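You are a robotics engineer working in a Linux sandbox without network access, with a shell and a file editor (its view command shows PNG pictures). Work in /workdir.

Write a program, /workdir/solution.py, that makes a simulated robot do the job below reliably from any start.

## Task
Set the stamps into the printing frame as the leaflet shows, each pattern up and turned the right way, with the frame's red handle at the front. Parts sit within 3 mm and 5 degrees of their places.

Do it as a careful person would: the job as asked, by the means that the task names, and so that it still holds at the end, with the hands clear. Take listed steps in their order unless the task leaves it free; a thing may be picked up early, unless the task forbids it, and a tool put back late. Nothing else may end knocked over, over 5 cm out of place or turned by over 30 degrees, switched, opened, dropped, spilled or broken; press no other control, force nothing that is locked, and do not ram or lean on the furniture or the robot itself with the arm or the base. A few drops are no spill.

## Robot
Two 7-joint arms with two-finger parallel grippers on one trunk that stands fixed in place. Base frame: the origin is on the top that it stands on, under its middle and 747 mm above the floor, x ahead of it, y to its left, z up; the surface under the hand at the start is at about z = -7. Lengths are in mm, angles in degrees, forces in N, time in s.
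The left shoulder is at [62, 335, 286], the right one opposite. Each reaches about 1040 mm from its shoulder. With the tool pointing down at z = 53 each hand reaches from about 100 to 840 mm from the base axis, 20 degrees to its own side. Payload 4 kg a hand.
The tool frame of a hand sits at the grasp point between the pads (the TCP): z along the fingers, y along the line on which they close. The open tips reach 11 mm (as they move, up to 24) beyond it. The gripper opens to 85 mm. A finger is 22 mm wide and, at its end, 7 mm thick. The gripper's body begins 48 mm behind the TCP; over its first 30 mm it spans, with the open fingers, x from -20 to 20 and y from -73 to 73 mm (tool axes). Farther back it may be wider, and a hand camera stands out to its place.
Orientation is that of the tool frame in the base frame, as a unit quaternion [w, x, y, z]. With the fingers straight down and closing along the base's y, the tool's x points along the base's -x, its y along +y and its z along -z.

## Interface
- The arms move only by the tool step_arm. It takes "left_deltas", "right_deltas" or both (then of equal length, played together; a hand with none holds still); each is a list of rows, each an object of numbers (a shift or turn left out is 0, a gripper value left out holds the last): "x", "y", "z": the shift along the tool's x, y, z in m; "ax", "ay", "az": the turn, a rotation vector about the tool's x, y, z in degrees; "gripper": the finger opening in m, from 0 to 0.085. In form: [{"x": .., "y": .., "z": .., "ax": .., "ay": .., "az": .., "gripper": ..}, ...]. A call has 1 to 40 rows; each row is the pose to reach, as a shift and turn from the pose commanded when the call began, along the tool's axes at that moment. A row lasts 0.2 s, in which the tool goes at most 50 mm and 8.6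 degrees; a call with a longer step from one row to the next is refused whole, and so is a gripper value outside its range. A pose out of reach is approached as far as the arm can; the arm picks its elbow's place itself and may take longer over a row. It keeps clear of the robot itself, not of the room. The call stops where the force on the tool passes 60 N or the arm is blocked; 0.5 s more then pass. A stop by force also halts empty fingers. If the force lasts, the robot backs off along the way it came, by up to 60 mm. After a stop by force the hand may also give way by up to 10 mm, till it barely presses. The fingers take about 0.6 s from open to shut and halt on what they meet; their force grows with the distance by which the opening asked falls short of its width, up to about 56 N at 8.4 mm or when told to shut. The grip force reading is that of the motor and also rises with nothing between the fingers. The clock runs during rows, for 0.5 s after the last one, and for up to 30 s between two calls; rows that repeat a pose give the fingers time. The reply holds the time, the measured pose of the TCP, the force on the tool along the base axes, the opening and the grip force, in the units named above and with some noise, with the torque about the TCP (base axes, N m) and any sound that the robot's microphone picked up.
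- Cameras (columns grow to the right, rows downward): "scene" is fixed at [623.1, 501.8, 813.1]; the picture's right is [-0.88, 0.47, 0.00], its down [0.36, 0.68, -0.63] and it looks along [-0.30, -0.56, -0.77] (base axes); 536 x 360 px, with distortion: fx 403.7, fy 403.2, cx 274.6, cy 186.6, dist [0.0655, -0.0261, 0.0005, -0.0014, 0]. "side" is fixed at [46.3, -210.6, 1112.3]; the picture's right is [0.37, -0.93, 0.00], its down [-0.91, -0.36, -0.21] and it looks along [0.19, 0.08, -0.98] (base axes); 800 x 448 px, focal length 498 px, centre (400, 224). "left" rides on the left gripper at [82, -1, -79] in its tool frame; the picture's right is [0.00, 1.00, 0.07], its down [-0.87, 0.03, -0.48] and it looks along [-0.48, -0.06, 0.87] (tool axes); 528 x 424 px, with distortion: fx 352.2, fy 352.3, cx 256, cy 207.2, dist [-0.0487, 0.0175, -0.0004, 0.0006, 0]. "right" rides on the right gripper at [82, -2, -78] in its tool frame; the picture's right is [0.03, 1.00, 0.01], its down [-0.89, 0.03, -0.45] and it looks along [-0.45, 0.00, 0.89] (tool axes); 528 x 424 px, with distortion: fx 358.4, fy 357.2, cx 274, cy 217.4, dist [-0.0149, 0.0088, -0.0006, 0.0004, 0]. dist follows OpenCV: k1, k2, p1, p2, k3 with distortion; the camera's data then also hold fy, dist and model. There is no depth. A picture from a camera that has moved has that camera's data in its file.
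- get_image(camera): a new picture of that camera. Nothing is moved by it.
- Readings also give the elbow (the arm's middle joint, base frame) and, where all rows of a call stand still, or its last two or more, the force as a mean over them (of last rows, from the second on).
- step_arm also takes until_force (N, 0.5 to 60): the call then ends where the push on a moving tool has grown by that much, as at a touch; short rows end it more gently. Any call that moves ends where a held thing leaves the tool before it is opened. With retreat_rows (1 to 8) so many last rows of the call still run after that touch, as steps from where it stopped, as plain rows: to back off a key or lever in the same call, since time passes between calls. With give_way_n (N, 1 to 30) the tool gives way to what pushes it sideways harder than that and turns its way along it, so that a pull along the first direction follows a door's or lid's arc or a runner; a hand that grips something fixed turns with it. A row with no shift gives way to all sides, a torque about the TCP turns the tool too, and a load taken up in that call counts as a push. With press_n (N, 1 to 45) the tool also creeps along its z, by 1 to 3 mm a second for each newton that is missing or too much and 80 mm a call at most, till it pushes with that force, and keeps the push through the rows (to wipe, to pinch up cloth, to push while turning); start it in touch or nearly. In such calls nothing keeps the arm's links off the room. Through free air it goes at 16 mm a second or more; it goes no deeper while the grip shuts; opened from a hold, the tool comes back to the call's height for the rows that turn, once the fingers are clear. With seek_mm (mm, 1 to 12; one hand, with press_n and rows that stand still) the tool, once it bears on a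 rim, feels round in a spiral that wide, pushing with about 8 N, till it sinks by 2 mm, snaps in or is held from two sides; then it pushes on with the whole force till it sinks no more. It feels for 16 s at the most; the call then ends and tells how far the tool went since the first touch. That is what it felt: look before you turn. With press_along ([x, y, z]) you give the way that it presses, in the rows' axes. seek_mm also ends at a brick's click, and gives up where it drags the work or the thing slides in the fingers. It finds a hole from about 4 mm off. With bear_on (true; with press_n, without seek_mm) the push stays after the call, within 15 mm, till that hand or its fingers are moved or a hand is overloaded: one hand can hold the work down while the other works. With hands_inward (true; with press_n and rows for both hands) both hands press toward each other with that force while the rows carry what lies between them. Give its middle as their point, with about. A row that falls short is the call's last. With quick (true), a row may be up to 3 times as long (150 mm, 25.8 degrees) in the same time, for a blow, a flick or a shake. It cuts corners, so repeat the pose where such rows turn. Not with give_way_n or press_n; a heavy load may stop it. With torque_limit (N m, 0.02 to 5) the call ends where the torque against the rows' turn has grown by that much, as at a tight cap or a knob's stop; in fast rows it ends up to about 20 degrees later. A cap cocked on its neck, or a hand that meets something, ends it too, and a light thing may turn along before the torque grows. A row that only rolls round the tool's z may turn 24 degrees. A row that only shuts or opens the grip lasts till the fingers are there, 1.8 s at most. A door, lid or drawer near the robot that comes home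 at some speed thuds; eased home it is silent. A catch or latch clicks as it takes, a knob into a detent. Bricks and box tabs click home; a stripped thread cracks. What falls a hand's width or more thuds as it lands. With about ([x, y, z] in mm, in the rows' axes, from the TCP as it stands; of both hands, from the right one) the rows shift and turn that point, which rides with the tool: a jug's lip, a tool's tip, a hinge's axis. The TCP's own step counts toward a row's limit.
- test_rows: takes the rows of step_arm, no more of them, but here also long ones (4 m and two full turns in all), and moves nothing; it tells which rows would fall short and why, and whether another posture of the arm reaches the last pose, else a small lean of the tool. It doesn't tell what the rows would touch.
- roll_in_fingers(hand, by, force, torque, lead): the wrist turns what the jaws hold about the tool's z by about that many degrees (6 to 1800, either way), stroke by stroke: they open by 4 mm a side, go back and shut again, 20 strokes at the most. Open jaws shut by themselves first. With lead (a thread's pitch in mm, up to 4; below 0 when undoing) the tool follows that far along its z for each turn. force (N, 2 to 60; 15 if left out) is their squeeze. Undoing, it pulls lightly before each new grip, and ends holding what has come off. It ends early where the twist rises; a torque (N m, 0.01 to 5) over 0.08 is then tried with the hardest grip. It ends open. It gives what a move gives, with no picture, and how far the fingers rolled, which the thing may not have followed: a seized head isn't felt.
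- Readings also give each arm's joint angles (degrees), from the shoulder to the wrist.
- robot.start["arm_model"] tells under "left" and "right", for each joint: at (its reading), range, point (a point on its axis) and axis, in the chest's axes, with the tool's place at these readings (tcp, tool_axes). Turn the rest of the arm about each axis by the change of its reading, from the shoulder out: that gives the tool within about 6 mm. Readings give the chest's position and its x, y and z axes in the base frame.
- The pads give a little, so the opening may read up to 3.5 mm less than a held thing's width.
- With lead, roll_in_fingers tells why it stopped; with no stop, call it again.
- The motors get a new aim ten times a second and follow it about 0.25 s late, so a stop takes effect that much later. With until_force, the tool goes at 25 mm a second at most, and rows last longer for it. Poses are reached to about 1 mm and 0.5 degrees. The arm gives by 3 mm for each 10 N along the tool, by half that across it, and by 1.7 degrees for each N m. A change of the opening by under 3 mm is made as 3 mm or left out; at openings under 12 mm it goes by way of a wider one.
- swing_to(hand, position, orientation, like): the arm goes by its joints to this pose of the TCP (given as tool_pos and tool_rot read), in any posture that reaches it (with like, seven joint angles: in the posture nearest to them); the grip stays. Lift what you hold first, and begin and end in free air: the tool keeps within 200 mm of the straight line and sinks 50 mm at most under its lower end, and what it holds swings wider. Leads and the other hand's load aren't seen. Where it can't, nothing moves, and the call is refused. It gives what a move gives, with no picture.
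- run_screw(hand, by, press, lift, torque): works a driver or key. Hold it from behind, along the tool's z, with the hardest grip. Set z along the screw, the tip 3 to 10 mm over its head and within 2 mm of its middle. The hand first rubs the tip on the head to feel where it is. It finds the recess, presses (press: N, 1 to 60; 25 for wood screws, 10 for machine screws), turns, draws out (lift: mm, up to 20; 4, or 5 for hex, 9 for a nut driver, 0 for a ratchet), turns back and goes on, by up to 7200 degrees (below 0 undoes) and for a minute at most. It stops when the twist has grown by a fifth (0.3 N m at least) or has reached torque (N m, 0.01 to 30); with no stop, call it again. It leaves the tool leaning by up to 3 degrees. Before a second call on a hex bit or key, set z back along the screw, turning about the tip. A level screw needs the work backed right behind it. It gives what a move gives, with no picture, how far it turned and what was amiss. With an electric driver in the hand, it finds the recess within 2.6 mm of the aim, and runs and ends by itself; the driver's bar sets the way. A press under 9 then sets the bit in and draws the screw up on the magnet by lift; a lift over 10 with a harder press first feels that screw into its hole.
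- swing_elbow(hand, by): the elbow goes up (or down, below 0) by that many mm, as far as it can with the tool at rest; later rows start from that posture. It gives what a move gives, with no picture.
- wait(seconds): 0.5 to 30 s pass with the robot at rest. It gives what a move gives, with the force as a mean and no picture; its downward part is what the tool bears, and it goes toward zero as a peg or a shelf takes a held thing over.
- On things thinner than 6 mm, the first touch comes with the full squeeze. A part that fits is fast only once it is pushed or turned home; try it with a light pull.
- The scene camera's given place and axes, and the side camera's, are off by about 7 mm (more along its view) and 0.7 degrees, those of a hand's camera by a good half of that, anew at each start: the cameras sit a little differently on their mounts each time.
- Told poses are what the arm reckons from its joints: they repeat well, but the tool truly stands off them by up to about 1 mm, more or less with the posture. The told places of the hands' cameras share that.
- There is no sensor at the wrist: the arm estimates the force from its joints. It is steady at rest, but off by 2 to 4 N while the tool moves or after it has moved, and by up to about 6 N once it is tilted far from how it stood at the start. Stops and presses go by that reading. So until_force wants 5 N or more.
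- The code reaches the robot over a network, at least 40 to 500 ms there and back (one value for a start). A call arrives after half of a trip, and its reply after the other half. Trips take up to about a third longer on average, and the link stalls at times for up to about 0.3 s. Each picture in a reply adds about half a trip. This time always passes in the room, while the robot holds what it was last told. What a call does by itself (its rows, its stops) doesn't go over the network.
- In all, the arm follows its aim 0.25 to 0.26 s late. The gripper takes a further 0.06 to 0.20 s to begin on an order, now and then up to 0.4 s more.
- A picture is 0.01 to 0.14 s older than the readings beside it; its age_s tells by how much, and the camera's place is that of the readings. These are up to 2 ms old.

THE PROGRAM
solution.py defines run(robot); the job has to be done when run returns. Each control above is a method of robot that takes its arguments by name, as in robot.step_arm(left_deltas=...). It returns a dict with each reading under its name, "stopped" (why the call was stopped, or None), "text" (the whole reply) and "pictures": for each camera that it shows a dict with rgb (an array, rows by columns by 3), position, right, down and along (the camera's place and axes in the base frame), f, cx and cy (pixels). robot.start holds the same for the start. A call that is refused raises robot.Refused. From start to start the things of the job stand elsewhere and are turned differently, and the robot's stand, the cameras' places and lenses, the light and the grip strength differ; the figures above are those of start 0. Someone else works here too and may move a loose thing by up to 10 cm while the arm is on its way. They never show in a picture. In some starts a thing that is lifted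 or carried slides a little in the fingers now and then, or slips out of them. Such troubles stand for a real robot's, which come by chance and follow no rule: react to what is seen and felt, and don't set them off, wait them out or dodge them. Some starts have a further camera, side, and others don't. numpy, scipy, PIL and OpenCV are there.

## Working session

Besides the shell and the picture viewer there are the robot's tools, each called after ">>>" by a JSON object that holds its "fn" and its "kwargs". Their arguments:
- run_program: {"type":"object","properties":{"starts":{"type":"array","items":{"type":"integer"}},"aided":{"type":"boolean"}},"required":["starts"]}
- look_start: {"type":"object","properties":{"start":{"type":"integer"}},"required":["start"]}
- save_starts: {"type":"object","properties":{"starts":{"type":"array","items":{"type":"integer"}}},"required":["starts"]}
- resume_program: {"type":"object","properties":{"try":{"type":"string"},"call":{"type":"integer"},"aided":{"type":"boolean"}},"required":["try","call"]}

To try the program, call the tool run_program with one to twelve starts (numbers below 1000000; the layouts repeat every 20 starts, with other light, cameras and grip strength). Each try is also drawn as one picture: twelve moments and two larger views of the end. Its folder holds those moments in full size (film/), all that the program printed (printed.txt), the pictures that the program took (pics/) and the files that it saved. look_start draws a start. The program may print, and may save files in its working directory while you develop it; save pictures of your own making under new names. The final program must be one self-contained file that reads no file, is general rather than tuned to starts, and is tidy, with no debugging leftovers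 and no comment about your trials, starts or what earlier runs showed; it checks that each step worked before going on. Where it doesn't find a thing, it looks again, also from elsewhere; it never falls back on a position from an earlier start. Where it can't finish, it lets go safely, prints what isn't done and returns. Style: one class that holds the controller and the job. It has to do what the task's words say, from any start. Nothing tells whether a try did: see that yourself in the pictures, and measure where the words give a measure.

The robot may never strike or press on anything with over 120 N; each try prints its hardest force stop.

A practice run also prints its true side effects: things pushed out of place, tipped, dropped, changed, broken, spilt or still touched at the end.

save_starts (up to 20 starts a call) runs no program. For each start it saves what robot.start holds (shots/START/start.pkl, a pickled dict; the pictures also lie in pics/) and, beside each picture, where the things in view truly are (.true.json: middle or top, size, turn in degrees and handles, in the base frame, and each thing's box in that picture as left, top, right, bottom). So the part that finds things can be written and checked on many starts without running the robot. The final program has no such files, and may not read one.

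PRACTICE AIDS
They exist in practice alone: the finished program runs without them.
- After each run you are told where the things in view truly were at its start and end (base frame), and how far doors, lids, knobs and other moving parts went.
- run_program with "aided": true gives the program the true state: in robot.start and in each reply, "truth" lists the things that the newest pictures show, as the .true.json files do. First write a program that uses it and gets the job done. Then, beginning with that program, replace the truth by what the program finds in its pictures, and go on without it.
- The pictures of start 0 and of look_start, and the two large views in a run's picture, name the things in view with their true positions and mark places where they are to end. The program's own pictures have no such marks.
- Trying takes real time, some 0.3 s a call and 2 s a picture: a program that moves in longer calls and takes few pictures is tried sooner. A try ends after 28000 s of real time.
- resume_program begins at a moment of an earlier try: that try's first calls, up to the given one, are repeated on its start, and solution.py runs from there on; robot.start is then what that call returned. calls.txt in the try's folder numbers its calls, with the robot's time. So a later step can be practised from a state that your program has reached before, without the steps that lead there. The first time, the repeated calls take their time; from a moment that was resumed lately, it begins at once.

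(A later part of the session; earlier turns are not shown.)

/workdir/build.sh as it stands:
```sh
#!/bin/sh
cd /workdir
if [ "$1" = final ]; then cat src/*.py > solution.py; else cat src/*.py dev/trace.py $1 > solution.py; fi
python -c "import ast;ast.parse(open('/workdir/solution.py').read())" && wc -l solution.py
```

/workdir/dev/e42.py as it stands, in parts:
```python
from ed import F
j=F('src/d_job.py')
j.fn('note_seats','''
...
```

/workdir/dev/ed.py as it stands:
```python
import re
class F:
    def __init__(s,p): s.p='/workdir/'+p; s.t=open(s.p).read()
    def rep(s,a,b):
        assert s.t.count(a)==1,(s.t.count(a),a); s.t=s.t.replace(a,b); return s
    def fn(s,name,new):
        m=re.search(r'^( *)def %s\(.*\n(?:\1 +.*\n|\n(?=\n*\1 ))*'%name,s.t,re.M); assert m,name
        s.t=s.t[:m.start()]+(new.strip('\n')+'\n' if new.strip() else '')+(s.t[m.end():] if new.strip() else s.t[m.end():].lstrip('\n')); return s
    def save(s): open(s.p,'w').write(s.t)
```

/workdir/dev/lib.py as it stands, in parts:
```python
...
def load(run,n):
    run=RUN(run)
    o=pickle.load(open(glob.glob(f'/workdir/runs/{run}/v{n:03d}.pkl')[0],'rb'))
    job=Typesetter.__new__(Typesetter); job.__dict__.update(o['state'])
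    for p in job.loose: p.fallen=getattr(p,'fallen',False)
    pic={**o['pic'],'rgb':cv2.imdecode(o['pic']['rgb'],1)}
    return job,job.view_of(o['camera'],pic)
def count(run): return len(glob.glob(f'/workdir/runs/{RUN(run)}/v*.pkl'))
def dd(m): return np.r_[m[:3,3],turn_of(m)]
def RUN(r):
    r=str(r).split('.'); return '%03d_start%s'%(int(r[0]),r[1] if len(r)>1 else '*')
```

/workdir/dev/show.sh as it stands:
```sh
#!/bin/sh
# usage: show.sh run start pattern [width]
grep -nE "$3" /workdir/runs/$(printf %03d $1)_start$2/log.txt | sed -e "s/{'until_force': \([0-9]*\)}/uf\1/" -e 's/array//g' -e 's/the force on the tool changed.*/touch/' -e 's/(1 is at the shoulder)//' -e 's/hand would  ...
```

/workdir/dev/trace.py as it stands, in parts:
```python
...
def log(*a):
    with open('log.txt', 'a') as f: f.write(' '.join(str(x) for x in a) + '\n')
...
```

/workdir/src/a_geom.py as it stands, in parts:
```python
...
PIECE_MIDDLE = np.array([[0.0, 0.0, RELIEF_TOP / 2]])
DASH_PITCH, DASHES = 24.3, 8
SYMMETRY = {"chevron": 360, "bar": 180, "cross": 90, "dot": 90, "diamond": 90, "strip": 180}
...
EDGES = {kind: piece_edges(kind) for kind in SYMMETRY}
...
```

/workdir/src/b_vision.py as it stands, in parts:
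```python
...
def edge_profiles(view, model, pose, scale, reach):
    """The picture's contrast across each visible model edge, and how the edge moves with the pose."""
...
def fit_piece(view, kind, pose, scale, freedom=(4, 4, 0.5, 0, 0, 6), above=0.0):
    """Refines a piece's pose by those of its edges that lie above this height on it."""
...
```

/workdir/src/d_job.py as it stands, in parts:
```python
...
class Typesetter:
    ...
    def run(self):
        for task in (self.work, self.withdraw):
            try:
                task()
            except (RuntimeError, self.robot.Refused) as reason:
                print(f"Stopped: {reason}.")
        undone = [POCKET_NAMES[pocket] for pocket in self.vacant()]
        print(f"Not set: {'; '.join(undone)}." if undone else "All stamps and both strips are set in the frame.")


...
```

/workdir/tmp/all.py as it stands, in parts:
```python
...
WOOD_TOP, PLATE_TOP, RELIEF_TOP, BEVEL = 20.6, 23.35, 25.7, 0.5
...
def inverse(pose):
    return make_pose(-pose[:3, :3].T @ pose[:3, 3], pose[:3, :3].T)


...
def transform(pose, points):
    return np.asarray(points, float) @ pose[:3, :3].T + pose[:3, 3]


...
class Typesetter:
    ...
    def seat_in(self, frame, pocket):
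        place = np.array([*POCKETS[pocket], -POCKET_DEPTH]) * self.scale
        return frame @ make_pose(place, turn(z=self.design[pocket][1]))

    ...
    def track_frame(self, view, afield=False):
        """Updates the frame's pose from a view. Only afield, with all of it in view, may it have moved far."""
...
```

>>> {"fn": "resume_program", "kwargs": {"try": "025_start12008", "call": 373}}

```text
start 12008: the program ran to its end; ended at 658 s after 83 calls; force stops 0; side effects: none; picture: runs/029_start12008/film.png
truly, at the start (base frame, mm): printing frame middle [316.0, -141.0, 12.0], turned -89.0 degrees; chevron stamp middle [133.0, -203.0, 12.0], turned 155.0 degrees; chevron stamp middle [178.0, 11.0, 12.0], turned 156.0 degrees; diamond stamp middle [155.0, -371.0, 12.0], turned 162.0 degrees; chevron stamp middle [212.0, 115.0, 12.0], turned 174.0 degrees; chevron stamp middle [261.0, 159.0, 12.0], turned -93.0 degrees; cross stamp middle [117.0, 155.0, 12.0], turned -125.0 degrees; bar stamp middle [351.0, -327.0, 12.0], turned -170.0 degrees; dot stamp middle [360.0, 58.0, 12.0], turned -6.0 degrees; bar stamp middle [297.0, -373.0, 12.0], turned -12.0 degrees; cross stamp middle [237.0, 34.0, 12.0], turned 9.0 degrees; bar stamp middle [356.0, 154.0, 12.0], turned 144.0 degrees; chevron stamp middle [137.0, 92.0, 12.0], turned -95.0 degrees; diamond stamp middle [223.0, -309.0, 12.0], turned -88.0 degrees; chevron stamp middle [376.0, -387.0, 12.0], turned 0.0 degrees; bar stamp middle [222.0, -381.0, 12.0], turned 172.0 degrees
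truly, at the end (base frame, mm): printing frame middle [315.0, -140.0, 12.0], turned -89.0 degrees; chevron stamp middle [374.0, -60.0, 28.0], turned -89.0 degrees; chevron stamp middle [376.0, -178.0, 28.0], turned 91.0 degrees; diamond stamp middle [267.0, -140.0, 28.0], turned -179.0 degrees; chevron stamp middle [376.0, -218.0, 28.0], turned 91.0 degrees; chevron stamp middle [375.0, -99.0, 28.0], turned -89.0 degrees; cross stamp middle [320.0, -61.0, 28.0], turned -89.0 degrees; bar stamp middle [266.0, -62.0, 28.0], turned -179.0 degrees; dot stamp middle [321.0, -140.0, 28.0], turned 1.0 degrees; bar stamp middle [320.0, -100.0, 28.0], turned -89.0 degrees; cross stamp middle [323.0, -218.0, 28.0], turned 1.0 degrees; bar stamp middle [322.0, -179.0, 28.0], turned 91.0 degrees; chevron stamp middle [267.0, -101.0, 28.0], turned 1.0 degrees; diamond stamp middle [375.0, -139.0, 28.0], turned -179.0 degrees; chevron stamp middle [268.0, -180.0, 28.0], turned 1.0 degrees; bar stamp middle [268.0, -220.0, 28.0], turned -179.0 degrees
All stamps and both strips are set in the frame.
```

```bash
cd /workdir && dev/show.sh 29 12008 '.' 170 | grep -vE 'frame q|elbow|UNREACH|NOFRAME|final ([0-9]|1[0-4]) |gap 85' | head -90
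```

```text
1: look 1 right #1
3:SEATBAD 15 q 1.00 l 0.95 [1.7 0.3 2.1 0.0 -1.9 -0.1]
4:SEARCH {'strip': 1}
5: play #3 t=554 r 17 (85.4 -618.9 415.8 | -175.0 t0) e [-1.9 0.1 -1.8 0.1 -0.3 0.2] F [-0.5, 1.3, 0.7] gap 22.1 j7 -131.1 
7: play #6 t=561 l 12 (237.7 192.3 307.5 | 49.4 t15) e [0.3 -0.1 0.3 -0.1 -0.1 0.0] F [0.7, 0.3, 0.5] gap 84.8 j7 -108.1 
8: play #7 t=563 l 11 (376.0 -198.9 208.2 | 40.0 t28) e [0.8 0.7 -0.7 0.3 0.2 -0.0] F [0.6, 0.8, 0.7] gap 84.8 j7 -99.5 
9: look 2 left #8
14:final 15 q 0.99 l 0.97 [1.5 0.5 0.0 -0.0 -0.5 0.1]
15:empty 16 q 0.45 l 0.33 [2.6 0.2 -0.0 -0.0 -0.0 0.0]
16: play #10 t=565 l 3 (397.8 -174.6 112.7 | 40.0 t15) e [-0.4 -1.5 0.7 -0.2 -0.3 -0.0] F [1.5, -0.1, 0.1] gap 84.8 j7 -92.3 
17: look 3 left #11
19:SEATBAD 15 q 0.99 l 0.97 [2.5 0.2 1.7 -0.0 -2.1 0.0]
20:searched {} 2
21: plan strip (421.2 -140.6 18.4 | -88.9 t2) left pocket None cost 27 spare 6 (0.0 0.0 34.3 | 0.0 t0) 0.2s
22: play #13 t=568 l 3 (378.9 -196.0 203.6 | 40.0 t28) e [1.1 -0.1 -0.3 0.1 0.0 0.3] F [1.2, 0.0, 1.0] gap 84.8 j7 -97.9 
23: look 4 left #14
28:final 15 q 0.98 l 0.98 [1.6 0.5 0.1 -0.0 -0.4 0.1]
29:empty 16 q 0.45 l 0.34 [2.5 0.5 -0.0 0.0 -0.0 0.0]
30: play #16 t=570 l 3 (397.6 -174.9 112.9 | 40.0 t15) e [-0.4 -0.1 0.2 -0.2 0.3 -0.4] F [1.1, 0.1, 1.0] gap 84.8 j7 -91.1 
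31: look 5 left #17
33:SEATBAD 15 q 0.99 l 0.97 [2.5 0.2 1.8 -0.0 -1.9 -0.0]
34: plan strip (421.4 -140.9 18.3 | -88.9 t2) left pocket None cost 27 spare 6 (0.0 0.0 34.3 | 0.0 t0) 0.2s
35: play #19 t=574 l 10 (409.8 -156.0 100.9 | -28.2 t6) e [0.4 -0.3 -0.1 0.3 -0.2 0.1] F [1.9, 0.1, 1.9] gap 22.1 j7 -14.5 
36: play #20 t=576 l 9 (421.1 -138.9 89.8 | -88.9 t2) e [0.0 -0.3 -0.0 -0.2 -0.1 -0.1] F [1.2, 0.7, 1.0] gap 22.1 j7 57.7 
37: play #21 t=577 l 1 (421.2 -139.7 72.5 | -88.9 t2) e [0.2 0.4 0.1 -0.3 -0.2 0.0] F [1.9, 0.7, 1.9] gap 22.1 j7 58.2 
38: play #22 t=578 l 4 (421.3 -139.7 52.6 | -88.9 t2) e [-0.6 0.7 -0.9 0.3 0.2 0.0] F [2.2, -0.6, 3.1] gap 21.8 j7 58.6 uf12 
39: play #23 t=580 l 2 (420.7 -139.0 51.7 | -88.9 t2) e [-0.1 0.1 0.4 -0.0 0.2 -0.0] F [2.0, -0.3, 3.4] gap 15.7 j7 58.6 
40: play #24 t=581 l 3 (421.1 -138.9 89.8 | -88.9 t2) e [0.4 -0.5 0.2 -0.1 -0.0 0.0] F [1.6, 0.0, 0.9] gap 15.7 j7 58.1 
41:pick strip
42:ASIDE
43: play #26 t=585 l 13 (343.7 -302.5 91.7 | 1.1 t0) e [0.1 -0.1 -0.5 0.0 -0.1 0.0] F [1.9, 0.2, 0.8] gap 15.7 j7 -52.1 
44: look 6 left #27
45: grip q 1.00 l 0.90 [0.1 -0.3 1.5 -0.1 -0.7 -0.0]
46: play #28 t=586 l 2 (344.0 -302.3 68.2 | 1.1 t1) e [-0.3 -0.1 -0.4 0.2 0.0 0.3] F [1.7, -0.3, 1.2] gap 15.7 j7 -52.0 
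47: play #29 t=588 l 8 (343.7 -302.4 31.2 | 1.5 t1) e [0.6 -0.2 1.3 -0.1 -0.0 0.0] F [3.2, 0.1, 2.2] gap 15.7 j7 -50.9 uf10 
48: play #30 t=589 l 2 (344.3 -302.6 32.5 | 1.5 t1) e [-0.3 0.1 -1.0 0.0 0.0 0.0] F [2.8, 0.9, 0.4] gap 22.1 j7 -51.4 
49: play #31 t=590 l 3 (344.3 -302.6 90.2 | 1.5 t1) e [0.5 1.0 -0.9 0.1 0.0 0.1] F [2.3, -0.1, 1.2] gap 22.1 j7 -52.8 
50: plan strip (343.7 -302.5 0.4 | 1.1 t0) left pocket 16 cost -8 spare 16 (0.0 0.0 34.3 | 0.0 t0) 0.2s
51: play #33 t=592 l 1 (343.7 -302.5 89.5 | 1.1 t0) e [-0.4 -0.7 0.9 0.1 0.2 -0.1] F [2.0, 0.8, 1.8] gap 32.0 j7 -52.3 
52: look 7 left #34
53: plan strip (344.0 -302.3 -0.3 | 1.6 t0) left pocket 16 cost -8 spare 16 (0.0 0.0 34.3 | 0.0 t0) 0.2s
54: play #35 t=594 l 3 (344.0 -302.3 50.1 | 1.6 t0) e [0.2 -0.8 -0.1 0.0 -0.2 -0.1] F [1.2, 0.5, 1.8] gap 32.0 j7 -51.4 
55: play #36 t=595 l 4 (344.0 -302.3 34.0 | 1.6 t0) e [-0.6 0.3 -0.1 -0.1 -0.3 -0.1] F [0.8, 0.5, 2.2] gap 32.0 j7 -50.7 uf12 
56: play #37 t=596 l 2 (343.4 -302.0 33.9 | 1.5 t0) e [0.0 0.1 0.0 0.1 0.1 0.0] F [1.1, 0.7, 2.0] gap 15.7 j7 -50.7 
57: play #38 t=597 l 3 (344.0 -302.3 89.5 | 1.6 t0) e [0.4 0.6 -0.9 -0.2 0.2 -0.1] F [1.7, 1.4, 0.1] gap 15.7 j7 -52.2 
58:pick strip
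59: play #40 t=601 l 13 (223.6 -142.3 91.7 | -88.9 t0) e [-0.3 -0.9 1.0 -0.0 -0.1 0.3] F [2.0, 0.3, -0.4] gap 15.7 j7 41.9 
60: look 8 left #41
61: grip q 1.00 l 0.89 [-0.2 -0.2 -0.2 0.0 0.6 0.0]
63:WAYIN
64: play #43 t=605 l 19 (222.6 -141.1 54.6 | -88.9 t1) e [0.5 0.2 -0.1 0.1 -0.0 -0.2] F [2.8, 1.3, 1.9] gap 15.7 j7 44.3 uf22 
65: play #44 t=606 l 2 (223.1 -140.9 49.2 | -89.0 t1) e [0.2 -0.3 0.8 0.2 0.1 -0.0] F [1.4, -0.5, 3.5] gap 15.7 j7 44.3 uf10 
66: play #45 t=608 l 2 (223.3 -141.2 50.0 | -89.0 t0) e [-0.4 0.4 -0.4 -0.5 -0.0 0.0] F [2.0, 0.9, 1.7] gap 22.1 j7 44.8 
67: play #46 t=609 l 3 (223.3 -141.2 91.9 | -89.0 t0) e [-0.1 -0.7 -0.0 -0.2 -0.2 -0.1] F [1.1, -0.6, 0.7] gap 22.1 j7 42.1 
68:insert 16 held False
69: look 9 left #47
71:seat 16 q 1.00 l 0.93 [-0.3 -0.2 -1.2 -0.0 -0.1 -0.0]
72: plan strip (424.3 100.3 0.6 | 78.4 t0) left pocket 15 cost 34 spare 16 (20.0 0.0 34.3 | 0.0 t0) 0.3s
73: play #49 t=612 l 12 (325.7 -11.0 90.7 | -5.4 t0) e [0.2 0.8 0.2 0.0 0.5 0.2] F [1.6, -0.2, 0.8] gap 32.0 j7 -5.8 
75: play #51 t=617 l 12 (428.3 119.8 89.5 | 78.4 t0) e [-0.6 1.0 1.0 0.2 -0.0 0.4] F [1.7, -0.2, 1.7] gap 32.0 j7 -71.6 
76: look 10 left #52
77: plan strip (425.5 101.9 0.5 | 78.5 t0) left pocket 15 cost 16 spare 16 (20.0 0.0 34.3 | 0.0 t0) 0.1s
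78: play #53 t=619 l 2 (429.5 121.5 50.9 | 78.5 t0) e [0.4 -0.2 -0.1 0.2 0.1 -0.2] F [1.8, 1.0, 1.0] gap 32.0 j7 -67.9 
79: play #54 t=620 l 4 (429.5 121.5 34.8 | 78.5 t0) e [0.1 -0.2 -0.3 -0.1 -0.2 0.1] F [2.3, -0.6, 0.6] gap 32.0 j7 -65.7 uf12 
80: play #55 t=622 l 2 (429.6 121.3 34.5 | 78.6 t0) e [0.1 0.1 0.1 0.0 0.0 0.0] F [2.3, -0.5, 0.9] gap 16.0 j7 -65.7 
81: play #56 t=623 l 3 (429.5 121.5 89.5 | 78.5 t0) e [-0.9 -0.4 0.8 -0.1 -0.2 0.1] F [2.1, 0.3, 0.4] gap 16.0 j7 -70.9 
82:pick strip
84: play #59 t=628 l 12 (365.3 -18.2 90.5 | -5.1 t0) e [-1.2 -0.0 -0.3 0.0 0.1 -0.4] F [0.9, 0.7, 1.8] gap 15.7 j7 -20.8 
85: play #60 t=630 l 12 (421.2 -157.7 91.7 | -88.8 t0) e [1.2 1.3 1.0 -0.1 -0.1 0.2] F [2.0, 0.3, 1.0] gap 15.7 j7 52.7 
86: look 11 left #61
87: grip q 0.96 l 0.81 [-0.0 -0.1 -0.1 0.1 0.3 0.0]
89:WAYIN
90: play #63 t=635 l 19 (422.2 -158.4 54.8 | -88.8 t0) e [-0.5 -2.1 2.2 -0.4 0.0 -0.1] F [-1.5, 0.2, 4.5] gap 16.0 j7 58.3 uf22 
91: play #64 t=637 l 3 (421.7 -160.5 49.5 | -88.9 t1) e [0.1 2.0 4.4 0.4 -0.1 0.0] F [0.7, 1.1, 1.5] gap 15.7 j7 58.4 uf10 stopped in row 3 (left hand): touch
92: play #65 t=638 l 2 (421.8 -158.5 49.5 | -88.9 t0) e [0.0 -0.4 3.1 0.5 0.0 0.0] F [-0.4, 1.5, 4.7] gap 15.7 j7 57.9 uf10 
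93: play #66 t=639 l 2 (421.4 -157.5 91.8 | -88.8 t0) e [0.3 0.4 -1.2 -0.3 0.2 -0.1] F [1.9, 0.1, 0.9] gap 15.7 j7 58.1 
94: play #68 t=640 l 1 (421.4 -157.9 91.8 | -88.8 t0) e [0.0 -0.4 -0.6 -0.4 0.1 -0.1] F [2.7, 0.9, 0.5] gap 15.7 j7 57.9 
95: look 12 left #69
96: grip q 0.96 l 0.82 [0.2 0.0 -0.3 0.0 -1.1 0.1]
98:WAYIN
99: play #71 t=644 l 19 (422.1 -158.9 54.8 | -88.9 t1) e [-0.3 -0.2 -0.0 0.5 -0.1 0.1] F [-0.6, 0.4, 1.3] gap 15.7 j7 57.2 uf22 
100: play #72 t=645 l 2 (421.8 -159.1 49.4 | -88.9 t1) e [0.1 0.6 0.9 -0.1 -0.1 -0.0] F [0.4, -1.5, 3.7] gap 15.7 j7 57.4 uf10 
101: play #73 t=646 l 2 (421.9 -158.5 50.3 | -88.9 t1) e [-0.3 -0.2 -1.1 -0.2 -0.0 -0.0] F [1.4, 0.0, 1.0] gap 22.1 j7 57.4 
102: play #74 t=648 l 3 (421.9 -158.5 91.6 | -88.9 t1) e [0.8 0.2 -0.1 -0.2 -0.0 -0.0] F [1.4, 0.5, 2.6] gap 22.1 j7 56.7 
103:insert 15 held False
104: look 13 left #75
106:seat 15 q 1.00 l 0.94 [-1.2 0.3 -1.0 0.0 -0.1 0.0]
109: look 14 left #79
129:final 15 q 1.00 l 0.95 [-0.5 0.6 -0.4 -0.0 -0.2 -0.2]
130:final 16 q 1.00 l 0.97 [0.4 -0.5 -0.4 -0.0 -0.2 0.1]
```

```bash
cd /workdir/dev && cat > t43.py <<'EOF'
from rebuild import *
import multiprocessing as mp
def one(run):
    res=[]
    for l in open(f'/workdir/runs/{RUN(run)}/log.txt'):
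        w=l.split()
        if w[:1]==['look']: n=int(w[1]); job=None
        if w[:1] in(['seat'],['final']) and int(w[1])>=15:
            if job is None:
                job,v=load(run,n); job.home=job.frame; job.seated.add(int(w[1])); job.track_frame(v,w[0]=='final')
            seat=job.seat_in(job.frame,int(w[1])); eye=transform(inverse(seat),v.camera[:3,3])
            f=fit_piece(v,'strip',seat,job.scale,(8,8,12,0,8,3),PLATE_TOP); d=dd(inverse(seat)@f.pose); s=np.sign(eye[0])
            res.append([w[0]=='seat',d[0]*s,d[2],d[4]*s,abs(eye[0]),eye[2]])
    return res
R=np.array(sum(mp.Pool(4).map(one,['22.%d'%s for s in (23,25,26,27,28,29,30,31,32,34)]),[]))
for k in (1,0): A=R[R[:,0]==k]; print(k,A.mean(0),A.std(0))
EOF
OMP_NUM_THREADS=1 python t43.py; cd ../runs; for d in 022_start*; do awk '/^pick strip/{s=1} /^pick [^s]/{s=0} s&&/grip q/{print; s=0}' $d/log.txt; done
```

```text
1 [  1.    -0.61  -1.41   0.18  70.09 161.16] [ 0.    0.46  0.33  0.1  12.07  9.55]
0 [  0.    -0.25  -3.08   0.1   27.3  318.19] [ 0.    0.34  0.32  0.19 14.52  3.82]
  grip q 1.00 l 0.89 [0.1 -0.2 -0.5 -0.0 0.4 -0.2]
  grip q 1.00 l 0.85 [0.2 -0.3 -1.6 0.0 0.1 -0.1]
  grip q 1.00 l 0.91 [0.3 -0.2 0.5 0.0 -0.3 0.3]
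  grip q 1.00 l 0.93 [0.2 0.1 -1.6 -0.1 -0.6 0.1]
  grip q 0.86 l 0.90 [-0.2 0.1 0.0 -0.0 0.1 -0.1]
  grip q 0.97 l 0.90 [0.6 0.0 -1.2 -0.1 -0.1 -0.1]
  grip q 0.81 l 0.93 [-0.2 -0.1 -0.8 -0.0 -0.1 -0.0]
  grip q 0.96 l 0.93 [0.4 -0.2 -2.2 -0.1 0.2 -0.1]
  grip q 0.96 l 0.91 [0.2 -0.2 0.1 0.0 -0.3 -0.1]
  grip q 1.00 l 0.91 [-0.5 -0.2 -1.1 0.1 0.1 -0.1]
  grip q 0.99 l 0.90 [0.1 0.0 -0.8 -0.1 -0.0 -0.1]
  grip q 1.00 l 0.90 [-0.4 -0.0 -0.3 -0.1 0.5 0.1]
  grip q 0.99 l 0.91 [-0.7 -0.1 0.1 -0.1 -0.1 0.1]
  grip q 0.99 l 0.93 [-0.2 -0.1 -1.3 -0.1 0.1 -0.0]
  grip q 0.97 l 0.89 [-0.2 0.2 -0.8 0.0 0.3 -0.0]
  grip q 1.00 l 0.89 [-0.4 0.2 -0.4 -0.1 0.3 -0.0]
  grip q 1.00 l 0.93 [-0.3 0.0 0.3 0.0 -0.1 -0.0]
  grip q 1.00 l 0.92 [0.1 -0.1 -0.4 -0.0 -0.1 0.1]
  grip q 0.97 l 0.92 [0.2 0.1 -0.8 -0.0 -0.4 0.2]
  grip q 0.99 l 0.92 [-0.7 -0.1 -0.6 -0.1 0.4 0.1]
```

```bash
cd /workdir/dev && sed -i 's/DASH_PITCH, DASHES = 24.3, 8/DASH_PITCH, DASHES = 24.05, 8/' ../src/a_geom.py && OMP_NUM_THREADS=1 python t43.py && cat > t44.py <<'EOF'
from rebuild import *
import multiprocessing as mp
def one(run):
    res=[]
    for n in range(1,count(run)+1):
        job,v=load(run,n)
        if job.design is None or job.held: continue
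        for p in job.loose:
            if p.kind!='strip': continue
            f=fit_piece(v,'strip',p.pose,job.scale,(8,8,3,0,1,3),PLATE_TOP)
            if not f.good or f.shown<.7: continue
            s=edge_profiles(v,EDGES['strip'],f.pose,job.scale,1.)
            c=s.contrast; x=(np.arange(c.shape[1])-s.half)/2/np.linalg.norm(s.slope[:,:2],axis=1)[:,None]
            c=c*(np.abs(x)<1.6); w=np.maximum(c-.7*c.max(1,keepdims=True),0)+1e-9; off=(w*x).sum(1)/w.sum(1)
            for m,o in zip(s.model,off): res.append((round(m[2],1),abs(m[4])>.5,m[6],o))
    return res
R=sum(mp.Pool(4).map(one,['22.%d'%s for s in (23,25,26,27,28,29,30,31,32,34)]),[])
for k in sorted({r[:3] for r in R}):
    o=[r[3] for r in R if r[:3]==k]; print(float(k[0]),'end' if k[1] else 'side',k[2],len(o),np.percentile(o,[25,50,75]))
EOF
OMP_NUM_THREADS=1 python t44.py
```

```text
1 [  1.     0.04  -0.19   0.23  69.99 161.14] [ 0.    0.42  0.29  0.1  12.07  9.54]
0 [  0.     0.01  -0.21   0.11  27.25 318.18] [ 0.    0.34  0.28  0.16 14.48  3.82]
1.2 side 1.0 1380 [-0.49 -0.15  0.01]
1.2 end 1.0 10 [-1.46 -0.72 -0.4 ]
20.6 side 1.0 1300 [-0.29 -0.15  0.03]
20.6 end 1.0 8 [-0.15 -0.01  0.13]
23.4 side -1.0 4454 [-0.2  -0.1  -0.02]
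23.4 end -1.0 244 [-0.15  0.    0.14]
25.7 side -1.0 2059 [-0.01  0.03  0.14]
25.7 side 1.0 1542 [-0.01  0.06  0.23]
25.7 end -1.0 380 [-0.04  0.02  0.09]
25.7 end 1.0 338 [-0.12  0.03  0.28]
```

```bash
cd /workdir/dev && python - <<'EOF'
from ed import F
F('src/d_job.py').rep('except (RuntimeError, self.robot.Refused) as reason','except (RuntimeError, ValueError, cv2.error, self.robot.Refused) as reason').save()
EOF
cd .. && ./build.sh && awk 'length>120' src/*.py
```

```text
1876 solution.py
```

>>> {"fn": "run_program", "kwargs": {"starts": [12008,10019,43,45,46,49,50,51,52,54]}}

```text
start 12008: the program ran to its end; ended at 584 s after 403 calls; force stops 0; side effects: none; picture: runs/030_start12008/film.png
truly, at the start (base frame, mm): printing frame middle [316.0, -141.0, 12.0], turned -89.0 degrees; chevron stamp middle [133.0, -203.0, 12.0], turned 155.0 degrees; chevron stamp middle [178.0, 11.0, 12.0], turned 156.0 degrees; diamond stamp middle [155.0, -371.0, 12.0], turned 162.0 degrees; chevron stamp middle [212.0, 115.0, 12.0], turned 174.0 degrees; chevron stamp middle [261.0, 159.0, 12.0], turned -93.0 degrees; cross stamp middle [117.0, 155.0, 12.0], turned -125.0 degrees; bar stamp middle [351.0, -327.0, 12.0], turned -170.0 degrees; dot stamp middle [360.0, 58.0, 12.0], turned -6.0 degrees; bar stamp middle [297.0, -373.0, 12.0], turned -12.0 degrees; cross stamp middle [237.0, 34.0, 12.0], turned 9.0 degrees; bar stamp middle [356.0, 154.0, 12.0], turned 144.0 degrees; chevron stamp middle [137.0, 92.0, 12.0], turned -95.0 degrees; diamond stamp middle [223.0, -309.0, 12.0], turned -88.0 degrees; chevron stamp middle [376.0, -387.0, 12.0], turned 0.0 degrees; bar stamp middle [222.0, -381.0, 12.0], turned 172.0 degrees
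truly, at the end (base frame, mm): printing frame middle [316.0, -141.0, 12.0], turned -88.0 degrees; chevron stamp middle [374.0, -60.0, 28.0], turned -88.0 degrees; chevron stamp middle [378.0, -179.0, 28.0], turned 92.0 degrees; diamond stamp middle [268.0, -143.0, 28.0], turned -178.0 degrees; chevron stamp middle [379.0, -218.0, 28.0], turned 92.0 degrees; chevron stamp middle [375.0, -100.0, 28.0], turned -88.0 degrees; cross stamp middle [320.0, -62.0, 28.0], turned -88.0 degrees; bar stamp middle [266.0, -63.0, 28.0], turned -178.0 degrees; dot stamp middle [322.0, -141.0, 28.0], turned 2.0 degrees; bar stamp middle [321.0, -102.0, 28.0], turned -88.0 degrees; cross stamp middle [325.0, -220.0, 28.0], turned -88.0 degrees; bar stamp middle [324.0, -180.0, 28.0], turned 92.0 degrees; chevron stamp middle [267.0, -104.0, 28.0], turned 2.0 degrees; diamond stamp middle [376.0, -140.0, 28.0], turned 2.0 degrees; chevron stamp middle [269.0, -183.0, 28.0], turned 2.0 degrees; bar stamp middle [270.0, -221.0, 28.0], turned -178.0 degrees
All stamps and both strips are set in the frame.
seated 17 real 559 pics 74 MEASURE:1 WAYIN:17 UNREACH:2 PICKFAIL:2 NOROUTE:1 ASIDE:1 GRIPBAD:1 NOTTHERE:1 SEARCH:1 NOFRAME:2

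start 10019: the program ran to its end; ended at 593 s after 371 calls; force stops 0; side effects: none; picture: runs/030_start10019/film.png
truly, at the start (base frame, mm): printing frame middle [337.0, -54.0, 4.0], turned -69.0 degrees; chevron stamp middle [248.0, 114.0, 5.0], turned -172.0 degrees; chevron stamp middle [127.0, 142.0, 5.0], turned -149.0 degrees; diamond stamp middle [320.0, 110.0, 5.0], turned 177.0 degrees; chevron stamp middle [330.0, 197.0, 5.0], turned 139.0 degrees; chevron stamp middle [126.0, 261.0, 5.0], turned -83.0 degrees; cross stamp middle [225.0, 340.0, 5.0], turned -107.0 degrees; bar stamp middle [174.0, -305.0, 5.0], turned 165.0 degrees; dot stamp middle [61.0, 143.0, 5.0], turned 2.0 degrees; bar stamp middle [259.0, -257.0, 5.0], turned 23.0 degrees; cross stamp middle [293.0, -373.0, 5.0], turned 35.0 degrees; bar stamp middle [252.0, 169.0, 5.0], turned -88.0 degrees; chevron stamp middle [120.0, -230.0, 5.0], turned -65.0 degrees; diamond stamp middle [390.0, -227.0, 5.0], turned 91.0 degrees; chevron stamp middle [427.0, -287.0, 5.0], turned 18.0 degrees; bar stamp middle [363.0, -297.0, 5.0], turned 178.0 degrees
truly, at the end (base frame, mm): printing frame middle [336.0, -54.0, 4.0], turned -69.0 degrees; chevron stamp middle [379.0, 5.0, 21.0], turned -69.0 degrees; chevron stamp middle [276.0, -35.0, 21.0], turned 21.0 degrees; diamond stamp middle [394.0, -32.0, 21.0], turned 111.0 degrees; chevron stamp middle [409.0, -69.0, 21.0], turned 112.0 degrees; chevron stamp middle [306.0, -110.0, 21.0], turned 21.0 degrees; cross stamp middle [313.0, 23.0, 21.0], turned -69.0 degrees; bar stamp middle [320.0, -147.0, 21.0], turned -159.0 degrees; dot stamp middle [342.0, -52.0, 21.0], turned -69.0 degrees; bar stamp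 middle [328.0, -14.0, 21.0], turned -69.0 degrees; cross stamp middle [372.0, -127.0, 21.0], turned 21.0 degrees; bar stamp middle [261.0, 4.0, 21.0], turned -159.0 degrees; chevron stamp middle [424.0, -107.0, 21.0], turned 111.0 degrees; diamond stamp middle [291.0, -72.0, 21.0], turned 21.0 degrees; chevron stamp middle [365.0, 43.0, 21.0], turned -69.0 degrees; bar stamp middle [357.0, -90.0, 21.0], turned 111.0 degrees
All stamps and both strips are set in the frame.
seated 17 real 558 pics 67 MEASURE:1 WAYIN:17 PICKFAIL:1 NOFRAME:2

start 43: the program ran to its end; ended at 715 s after 422 calls; force stops 0; side effects: none; picture: runs/030_start43/film.png
truly, at the start (base frame, mm): printing frame middle [254.0, -72.0, 6.0], turned -84.0 degrees; chevron stamp middle [337.0, -354.0, 7.0], turned -168.0 degrees; chevron stamp middle [170.0, 84.0, 7.0], turned -145.0 degrees; diamond stamp middle [150.0, -277.0, 7.0], turned 116.0 degrees; chevron stamp middle [152.0, 265.0, 7.0], turned 145.0 degrees; chevron stamp middle [343.0, -253.0, 7.0], turned -58.0 degrees; cross stamp middle [190.0, 162.0, 7.0], turned -107.0 degrees; bar stamp middle [436.0, -179.0, 7.0], turned -156.0 degrees; dot stamp middle [428.0, 19.0, 7.0], turned -18.0 degrees; bar stamp middle [269.0, 75.0, 7.0], turned -85.0 degrees; cross stamp middle [155.0, -402.0, 7.0], turned 46.0 degrees; bar stamp middle [95.0, 109.0, 7.0], turned -93.0 degrees; chevron stamp middle [278.0, -337.0, 7.0], turned -134.0 degrees; diamond stamp middle [318.0, 111.0, 7.0], turned 132.0 degrees; chevron stamp middle [262.0, -280.0, 7.0], turned 50.0 degrees; bar stamp middle [245.0, 233.0, 7.0], turned -159.0 degrees
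truly, at the end (base frame, mm): printing frame middle [252.0, -72.0, 6.0], turned -84.0 degrees; chevron stamp middle [210.0, -113.0, 22.0], turned 6.0 degrees; chevron stamp middle [312.0, -103.0, 22.0], turned 96.0 degrees; diamond stamp middle [207.0, -76.0, 22.0], turned 5.0 degrees; chevron stamp middle [202.0, -39.0, 22.0], turned 6.0 degrees; chevron stamp middle [301.0, 7.0, 22.0], turned -84.0 degrees; cross stamp middle [250.0, 2.0, 22.0], turned -84.0 degrees; bar stamp middle [261.0, -108.0, 22.0], turned -84.0 degrees; dot stamp middle [257.0, -72.0, 22.0], turned -174.0 degrees; bar stamp middle [253.0, -35.0, 22.0], turned -84.0 degrees; cross stamp middle [264.0, -145.0, 22.0], turned 96.0 degrees; bar stamp middle [215.0, -150.0, 22.0], turned 6.0 degrees; chevron stamp middle [316.0, -140.0, 22.0], turned 96.0 degrees; diamond stamp middle [308.0, -66.0, 22.0], turned -174.0 degrees; chevron stamp middle [304.0, -30.0, 22.0], turned -84.0 degrees; bar stamp middle [199.0, -2.0, 22.0], turned -174.0 degrees
All stamps and both strips are set in the frame.
seated 17 real 648 pics 73 MEASURE:1 WAYIN:17 UNREACH:13 NOROUTE:14 DROPPED:1 INSERTFAIL:1 SEARCH:1 ASIDE:1 SLID:1

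start 45: the program ran to its end; ended at 733 s after 531 calls; force stops 0; side effects: none; picture: runs/030_start45/film.png
truly, at the start (base frame, mm): printing frame middle [316.0, -24.0, 4.0], turned -67.0 degrees; chevron stamp middle [418.0, -250.0, 5.0], turned -180.0 degrees; chevron stamp middle [156.0, -275.0, 5.0], turned 132.0 degrees; diamond stamp middle [177.0, 187.0, 5.0], turned 92.0 degrees; chevron stamp middle [357.0, 157.0, 5.0], turned -166.0 degrees; chevron stamp middle [192.0, 293.0, 5.0], turned -54.0 degrees; cross stamp middle [237.0, -237.0, 5.0], turned -177.0 degrees; bar stamp middle [106.0, 82.0, 5.0], turned 95.0 degrees; dot stamp middle [411.0, -153.0, 5.0], turned 32.0 degrees; bar stamp middle [281.0, 132.0, 5.0], turned 23.0 degrees; cross stamp middle [319.0, -388.0, 5.0], turned 31.0 degrees; bar stamp middle [21.0, 156.0, 5.0], turned -73.0 degrees; chevron stamp middle [307.0, 241.0, 5.0], turned -88.0 degrees; diamond stamp middle [341.0, -287.0, 5.0], turned 90.0 degrees; chevron stamp middle [110.0, 201.0, 5.0], turned 30.0 degrees; bar stamp middle [354.0, -196.0, 5.0], turned -158.0 degrees
truly, at the end (base frame, mm): printing frame middle [315.0, -24.0, 4.0], turned -67.0 degrees; chevron stamp middle [388.0, -38.0, 21.0], turned 113.0 degrees; chevron stamp middle [285.0, -80.0, 21.0], turned 23.0 degrees; diamond stamp middle [371.0, 0.0, 21.0], turned 23.0 degrees; chevron stamp middle [254.0, -5.0, 21.0], turned 23.0 degrees; chevron stamp middle [357.0, 38.0, 21.0], turned -67.0 degrees; cross stamp middle [352.0, -96.0, 21.0], turned -157.0 degrees; bar stamp middle [237.0, 31.0, 21.0], turned -157.0 degrees; dot stamp middle [321.0, -22.0, 21.0], turned 113.0 degrees; bar stamp middle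 [337.0, -59.0, 21.0], turned 113.0 degrees; cross stamp middle [290.0, 53.0, 21.0], turned 23.0 degrees; bar stamp middle [301.0, -118.0, 21.0], turned -157.0 degrees; chevron stamp middle [341.0, 74.0, 21.0], turned -67.0 degrees; diamond stamp middle [269.0, -43.0, 21.0], turned -157.0 degrees; chevron stamp middle [404.0, -76.0, 21.0], turned 113.0 degrees; bar stamp middle [306.0, 15.0, 21.0], turned 113.0 degrees
All stamps and both strips are set in the frame.
seated 17 real 652 pics 70 UNREACH:136 NOROUTE:35 MEASURE:1 NOTTHERE:1 WAYIN:18 DROPPED:1 INSERTFAIL:1 SEARCH:1 NOFRAME:2

start 46: the program ran to its end; ended at 693 s after 355 calls; force stops 0; side effects: none; picture: runs/030_start46/film.png
truly, at the start (base frame, mm): printing frame middle [326.0, 20.0, 5.0], turned -84.0 degrees; chevron stamp middle [115.0, -171.0, 6.0], turned -48.0 degrees; chevron stamp middle [237.0, 178.0, 6.0], turned -177.0 degrees; diamond stamp middle [91.0, -57.0, 6.0], turned 85.0 degrees; chevron stamp middle [269.0, 270.0, 6.0], turned -174.0 degrees; chevron stamp middle [294.0, 379.0, 6.0], turned 122.0 degrees; cross stamp middle [349.0, -135.0, 6.0], turned -85.0 degrees; bar stamp middle [296.0, 213.0, 6.0], turned 169.0 degrees; dot stamp middle [237.0, -339.0, 6.0], turned -4.0 degrees; bar stamp middle [428.0, -260.0, 6.0], turned 7.0 degrees; cross stamp middle [395.0, 186.0, 6.0], turned 6.0 degrees; bar stamp middle [139.0, 248.0, 6.0], turned -73.0 degrees; chevron stamp middle [361.0, 278.0, 6.0], turned -65.0 degrees; diamond stamp middle [170.0, -239.0, 6.0], turned 82.0 degrees; chevron stamp middle [176.0, 179.0, 6.0], turned 6.0 degrees; bar stamp middle [423.0, -163.0, 6.0], turned -164.0 degrees
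truly, at the end (base frame, mm): printing frame middle [325.0, 20.0, 5.0], turned -84.0 degrees; chevron stamp middle [385.0, 69.0, 23.0], turned -84.0 degrees; chevron stamp middle [398.0, -57.0, 23.0], turned 96.0 degrees; diamond stamp middle [390.0, 27.0, 23.0], turned 6.0 degrees; chevron stamp middle [270.0, 57.0, 23.0], turned 6.0 degrees; chevron stamp middle [279.0, -27.0, 23.0], turned 6.0 degrees; cross stamp middle [340.0, -64.0, 23.0], turned -84.0 degrees; bar stamp middle [265.0, 99.0, 23.0], turned -174.0 degrees; dot stamp middle [332.0, 21.0, 23.0], turned -84.0 degrees; bar stamp middle [328.0, 63.0, 23.0], turned -84.0 degrees; cross stamp middle [323.0, 105.0, 23.0], turned -174.0 degrees; bar stamp middle [283.0, -70.0, 23.0], turned -174.0 degrees; chevron stamp middle [381.0, 111.0, 23.0], turned -84.0 degrees; diamond stamp middle [274.0, 14.0, 23.0], turned -174.0 degrees; chevron stamp middle [394.0, -15.0, 23.0], turned 96.0 degrees; bar stamp middle [336.0, -22.0, 23.0], turned -84.0 degrees
All stamps and both strips are set in the frame.
seated 17 real 604 pics 66 MEASURE:1 WAYIN:17 UNREACH:2 NOROUTE:2 NOFRAME:2

start 49: the program ran to its end; ended at 630 s after 377 calls; force stops 0; side effects: none; picture: runs/030_start49/film.png
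truly, at the start (base frame, mm): printing frame middle [332.0, 11.0, 6.0], turned -74.0 degrees; chevron stamp middle [176.0, 145.0, 7.0], turned -156.0 degrees; chevron stamp middle [306.0, 261.0, 7.0], turned -149.0 degrees; diamond stamp middle [268.0, 170.0, 7.0], turned -162.0 degrees; chevron stamp middle [68.0, 211.0, 7.0], turned -84.0 degrees; chevron stamp middle [189.0, 307.0, 7.0], turned -37.0 degrees; cross stamp middle [245.0, 239.0, 7.0], turned -112.0 degrees; bar stamp middle [54.0, 121.0, 7.0], turned 168.0 degrees; dot stamp middle [237.0, -275.0, 7.0], turned -4.0 degrees; bar stamp middle [419.0, -229.0, 7.0], turned -6.0 degrees; cross stamp middle [137.0, -126.0, 7.0], turned 10.0 degrees; bar stamp middle [329.0, 176.0, 7.0], turned -59.0 degrees; chevron stamp middle [233.0, -200.0, 7.0], turned -55.0 degrees; diamond stamp middle [173.0, -247.0, 7.0], turned -19.0 degrees; chevron stamp middle [321.0, -199.0, 7.0], turned 176.0 degrees; bar stamp middle [398.0, -141.0, 7.0], turned -148.0 degrees
truly, at the end (base frame, mm): printing frame middle [334.0, 11.0, 6.0], turned -75.0 degrees; chevron stamp middle [374.0, 112.0, 24.0], turned -75.0 degrees; chevron stamp middle [419.0, -54.0, 24.0], turned 105.0 degrees; diamond stamp middle [396.0, 29.0, 24.0], turned -75.0 degrees; chevron stamp middle [295.0, -44.0, 24.0], turned 15.0 degrees; chevron stamp middle [385.0, 70.0, 24.0], turned -75.0 degrees; cross stamp middle [363.0, -69.0, 24.0], turned -165.0 degrees; bar stamp middle [306.0, -86.0, 24.0], turned -164.0 degrees; dot stamp middle [339.0, 13.0, 24.0], turned -75.0 degrees; bar stamp middle [351.0, -28.0, 24.0], turned -75.0 degrees; cross stamp middle [317.0, 96.0, 24.0], turned -75.0 degrees; bar stamp middle [329.0, 55.0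, 24.0], turned -75.0 degrees; chevron stamp middle [272.0, 38.0, 24.0], turned 15.0 degrees; diamond stamp middle [283.0, -3.0, 24.0], turned 105.0 degrees; chevron stamp middle [408.0, -12.0, 24.0], turned 105.0 degrees; bar stamp middle [260.0, 80.0, 24.0], turned -164.0 degrees
All stamps and both strips are set in the frame.
seated 17 real 573 pics 66 MEASURE:1 WAYIN:17 UNREACH:4 NOROUTE:4 NOFRAME:2

start 50: the program ran to its end; ended at 585 s after 436 calls; force stops 0; side effects: none; picture: runs/030_start50/film.png
truly, at the start (base frame, mm): printing frame middle [341.0, 9.0, 6.0], turned -89.0 degrees; chevron stamp middle [361.0, 158.0, 7.0], turned -83.0 degrees; chevron stamp middle [273.0, 250.0, 7.0], turned -159.0 degrees; diamond stamp middle [367.0, 243.0, 7.0], turned 97.0 degrees; chevron stamp middle [220.0, -181.0, 7.0], turned -164.0 degrees; chevron stamp middle [369.0, 323.0, 7.0], turned -161.0 degrees; cross stamp middle [227.0, -357.0, 7.0], turned -110.0 degrees; bar stamp middle [139.0, 257.0, 7.0], turned 142.0 degrees; dot stamp middle [300.0, -169.0, 7.0], turned -11.0 degrees; bar stamp middle [125.0, 65.0, 7.0], turned -26.0 degrees; cross stamp middle [149.0, -253.0, 7.0], turned 65.0 degrees; bar stamp middle [151.0, 125.0, 7.0], turned -79.0 degrees; chevron stamp middle [386.0, -261.0, 7.0], turned 100.0 degrees; diamond stamp middle [113.0, -158.0, 7.0], turned 80.0 degrees; chevron stamp middle [201.0, -281.0, 7.0], turned 33.0 degrees; bar stamp middle [254.0, 184.0, 7.0], turned 54.0 degrees
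truly, at the end (base frame, mm): printing frame middle [340.0, 10.0, 6.0], turned -89.0 degrees; chevron stamp middle [401.0, 51.0, 23.0], turned -89.0 degrees; chevron stamp middle [399.0, 91.0, 23.0], turned -89.0 degrees; diamond stamp middle [401.0, 11.0, 23.0], turned -89.0 degrees; chevron stamp middle [292.0, -31.0, 23.0], turned 2.0 degrees; chevron stamp middle [403.0, -69.0, 23.0], turned 91.0 degrees; cross stamp middle [345.0, 90.0, 23.0], turned -179.0 degrees; bar stamp middle [292.0, -70.0, 27.0], turned -179.0 degrees; dot stamp middle [347.0, 11.0, 23.0], turned 1.0 degrees; bar stamp middle [291.0, 90.0, 23.0], turned 1.0 degrees; cross stamp middle [347.0, -70.0, 23.0], turned -179.0 degrees; bar stamp middle [346.0, 50.0, 23.0], turned -89.0 degrees; chevron stamp middle [402.0, -28.0, 23.0], turned 91.0 degrees; diamond stamp middle [291.0, 9.0, 23.0], turned 91.0 degrees; chevron stamp middle [291.0, 49.0, 23.0], turned 0.0 degrees; bar stamp middle [347.0, -29.0, 23.0], turned 91.0 degrees
Stopped: there is no free place to set a piece down.
Not set: front row, stamp 5; back strip; front strip.
seated 14 real 568 pics 64 MEASURE:1 WAYIN:14 NOROUTE:20 DROPPED:3 INSERTFAIL:4 SEARCH:3 SLID:1 NOFRAME:2 UNREACH:59 ASIDE:1

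start 51: the program ran to its end; ended at 649 s after 366 calls; force stops 0; side effects: none; picture: runs/030_start51/film.png
truly, at the start (base frame, mm): printing frame middle [360.0, 62.0, 11.0], turned -77.0 degrees; chevron stamp middle [398.0, -187.0, 12.0], turned -159.0 degrees; chevron stamp middle [332.0, 375.0, 12.0], turned 172.0 degrees; diamond stamp middle [164.0, 347.0, 12.0], turned 80.0 degrees; chevron stamp middle [184.0, 258.0, 12.0], turned -95.0 degrees; chevron stamp middle [341.0, 292.0, 12.0], turned -47.0 degrees; cross stamp middle [132.0, 220.0, 12.0], turned 103.0 degrees; bar stamp middle [160.0, -166.0, 12.0], turned -159.0 degrees; dot stamp middle [329.0, -266.0, 12.0], turned -13.0 degrees; bar stamp middle [283.0, 205.0, 12.0], turned -1.0 degrees; cross stamp middle [156.0, 79.0, 12.0], turned -1.0 degrees; bar stamp middle [341.0, 215.0, 12.0], turned -118.0 degrees; chevron stamp middle [182.0, -91.0, 12.0], turned -92.0 degrees; diamond stamp middle [246.0, -204.0, 12.0], turned -85.0 degrees; chevron stamp middle [262.0, -131.0, 12.0], turned 16.0 degrees; bar stamp middle [389.0, -128.0, 12.0], turned -61.0 degrees
truly, at the end (base frame, mm): printing frame middle [360.0, 62.0, 11.0], turned -76.0 degrees; chevron stamp middle [303.0, 90.0, 28.0], turned 14.0 degrees; chevron stamp middle [322.0, 11.0, 28.0], turned 14.0 degrees; diamond stamp middle [312.0, 51.0, 28.0], turned 14.0 degrees; chevron stamp middle [401.0, 155.0, 28.0], turned -77.0 degrees; chevron stamp middle [439.0, -1.0, 28.0], turned 104.0 degrees; cross stamp middle [346.0, 142.0, 28.0], turned -166.0 degrees; bar stamp middle [330.0, -28.0, 28.0], turned -166.0 degrees; dot stamp middle [366.0, 64.0, 28.0], turned 104.0 degrees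; bar stamp middle [376.0, 24.0, 28.0], turned -76.0 degrees; cross stamp middle [385.0, -14.0, 28.0], turned 14.0 degrees; bar stamp middle [293.0, 130.0, 28.0], turned -166.0 degrees; chevron stamp middle [410.0, 116.0, 28.0], turned -76.0 degrees; diamond stamp middle [420.0, 77.0, 28.0], turned -76.0 degrees; chevron stamp middle [429.0, 37.0, 28.0], turned 104.0 degrees; bar stamp middle [357.0, 103.0, 28.0], turned -76.0 degrees
All stamps and both strips are set in the frame.
seated 17 real 592 pics 67 MEASURE:1 WAYIN:17 NOFRAME:2

start 52: the program ran to its end; ended at 626 s after 361 calls; force stops 0; side effects: none; picture: runs/030_start52/film.png
truly, at the start (base frame, mm): printing frame middle [342.0, -7.0, 7.0], turned -95.0 degrees; chevron stamp middle [282.0, 175.0, 8.0], turned 177.0 degrees; chevron stamp middle [152.0, 95.0, 8.0], turned -80.0 degrees; diamond stamp middle [281.0, -212.0, 8.0], turned 81.0 degrees; chevron stamp middle [300.0, 255.0, 8.0], turned -174.0 degrees; chevron stamp middle [394.0, 270.0, 8.0], turned -79.0 degrees; cross stamp middle [125.0, -38.0, 8.0], turned 21.0 degrees; bar stamp middle [153.0, -116.0, 8.0], turned -129.0 degrees; dot stamp middle [352.0, 341.0, 8.0], turned 1.0 degrees; bar stamp middle [387.0, -312.0, 8.0], turned 1.0 degrees; cross stamp middle [167.0, 187.0, 8.0], turned 162.0 degrees; bar stamp middle [229.0, 283.0, 8.0], turned -75.0 degrees; chevron stamp middle [196.0, -365.0, 8.0], turned -146.0 degrees; diamond stamp middle [400.0, -198.0, 8.0], turned 78.0 degrees; chevron stamp middle [196.0, -188.0, 8.0], turned -25.0 degrees; bar stamp middle [384.0, 186.0, 8.0], turned 147.0 degrees
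truly, at the end (base frame, mm): printing frame middle [342.0, -7.0, 7.0], turned -95.0 degrees; chevron stamp middle [404.0, -55.0, 25.0], turned 85.0 degrees; chevron stamp middle [415.0, 73.0, 25.0], turned -95.0 degrees; diamond stamp middle [290.0, -3.0, 25.0], turned 176.0 degrees; chevron stamp middle [401.0, -98.0, 25.0], turned 85.0 degrees; chevron stamp middle [411.0, 31.0, 25.0], turned -95.0 degrees; cross stamp middle [356.0, 77.0, 25.0], turned -95.0 degrees; bar stamp middle [283.0, -89.0, 25.0], turned 175.0 degrees; dot stamp middle [349.0, -7.0, 25.0], turned -5.0 degrees; bar stamp middle [345.0, -50.0, 25.0], turned 85.0 degrees; cross stamp middle [342.0, -93.0, 25.0], turned 175.0 degrees; bar stamp middle [297.0, 83.0, 25.0], turned 175.0 degrees; chevron stamp middle [286.0, -45.0, 25.0], turned -5.0 degrees; diamond stamp middle [407.0, -12.0, 25.0], turned 175.0 degrees; chevron stamp middle [293.0, 40.0, 25.0], turned -4.0 degrees; bar stamp middle [353.0, 35.0, 25.0], turned 85.0 degrees
All stamps and both strips are set in the frame.
seated 17 real 556 pics 67 UNREACH:4 MEASURE:1 WAYIN:17 PICKFAIL:1 NOFRAME:2

start 54: the program ran to its end; ended at 628 s after 375 calls; force stops 0; side effects: none; picture: runs/030_start54/film.png
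truly, at the start (base frame, mm): printing frame middle [282.0, -19.0, 10.0], turned -106.0 degrees; chevron stamp middle [285.0, 146.0, 11.0], turned 171.0 degrees; chevron stamp middle [52.0, -218.0, 11.0], turned -178.0 degrees; diamond stamp middle [159.0, -330.0, 11.0], turned 74.0 degrees; chevron stamp middle [324.0, 209.0, 11.0], turned 148.0 degrees; chevron stamp middle [221.0, 303.0, 11.0], turned -150.0 degrees; cross stamp middle [319.0, 281.0, 11.0], turned 59.0 degrees; bar stamp middle [235.0, -226.0, 11.0], turned 97.0 degrees; dot stamp middle [395.0, 207.0, 11.0], turned 55.0 degrees; bar stamp middle [298.0, -329.0, 11.0], turned -13.0 degrees; cross stamp middle [145.0, 171.0, 11.0], turned -2.0 degrees; bar stamp middle [368.0, 121.0, 11.0], turned -103.0 degrees; chevron stamp middle [155.0, -206.0, 11.0], turned -98.0 degrees; diamond stamp middle [226.0, 166.0, 11.0], turned -141.0 degrees; chevron stamp middle [237.0, -314.0, 11.0], turned 123.0 degrees; bar stamp middle [310.0, -227.0, 11.0], turned 163.0 degrees
truly, at the end (base frame, mm): printing frame middle [279.0, -19.0, 10.0], turned -106.0 degrees; chevron stamp middle [354.0, 3.0, 28.0], turned -106.0 degrees; chevron stamp middle [218.0, -45.0, 28.0], turned -16.0 degrees; diamond stamp middle [230.0, -4.0, 28.0], turned 74.0 degrees; chevron stamp middle [330.0, -77.0, 28.0], turned 74.0 degrees; chevron stamp middle [242.0, 36.0, 28.0], turned -16.0 degrees; cross stamp middle [309.0, 60.0, 28.0], turned 74.0 degrees; bar stamp middle [206.0, -86.0, 28.0], turned 164.0 degrees; dot stamp middle [286.0, -20.0, 28.0], turned 74.0 degrees; bar stamp middle [254.0, 77.0, 28.0], turned 164.0 degrees; cross stamp middle [262.0, -102.0, 28.0], turned 74.0 degrees; bar stamp middle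 [298.0, 20.0, 28.0], turned -106.0 degrees; chevron stamp middle [365.0, 44.0, 28.0], turned -106.0 degrees; diamond stamp middle [341.0, -37.0, 28.0], turned -106.0 degrees; chevron stamp middle [318.0, -119.0, 28.0], turned 74.0 degrees; bar stamp middle [273.0, -62.0, 28.0], turned 74.0 degrees
All stamps and both strips are set in the frame.
seated 17 real 581 pics 67 MEASURE:1 WAYIN:18 UNREACH:2 NOROUTE:2 SLID:1 NOFRAME:2
```

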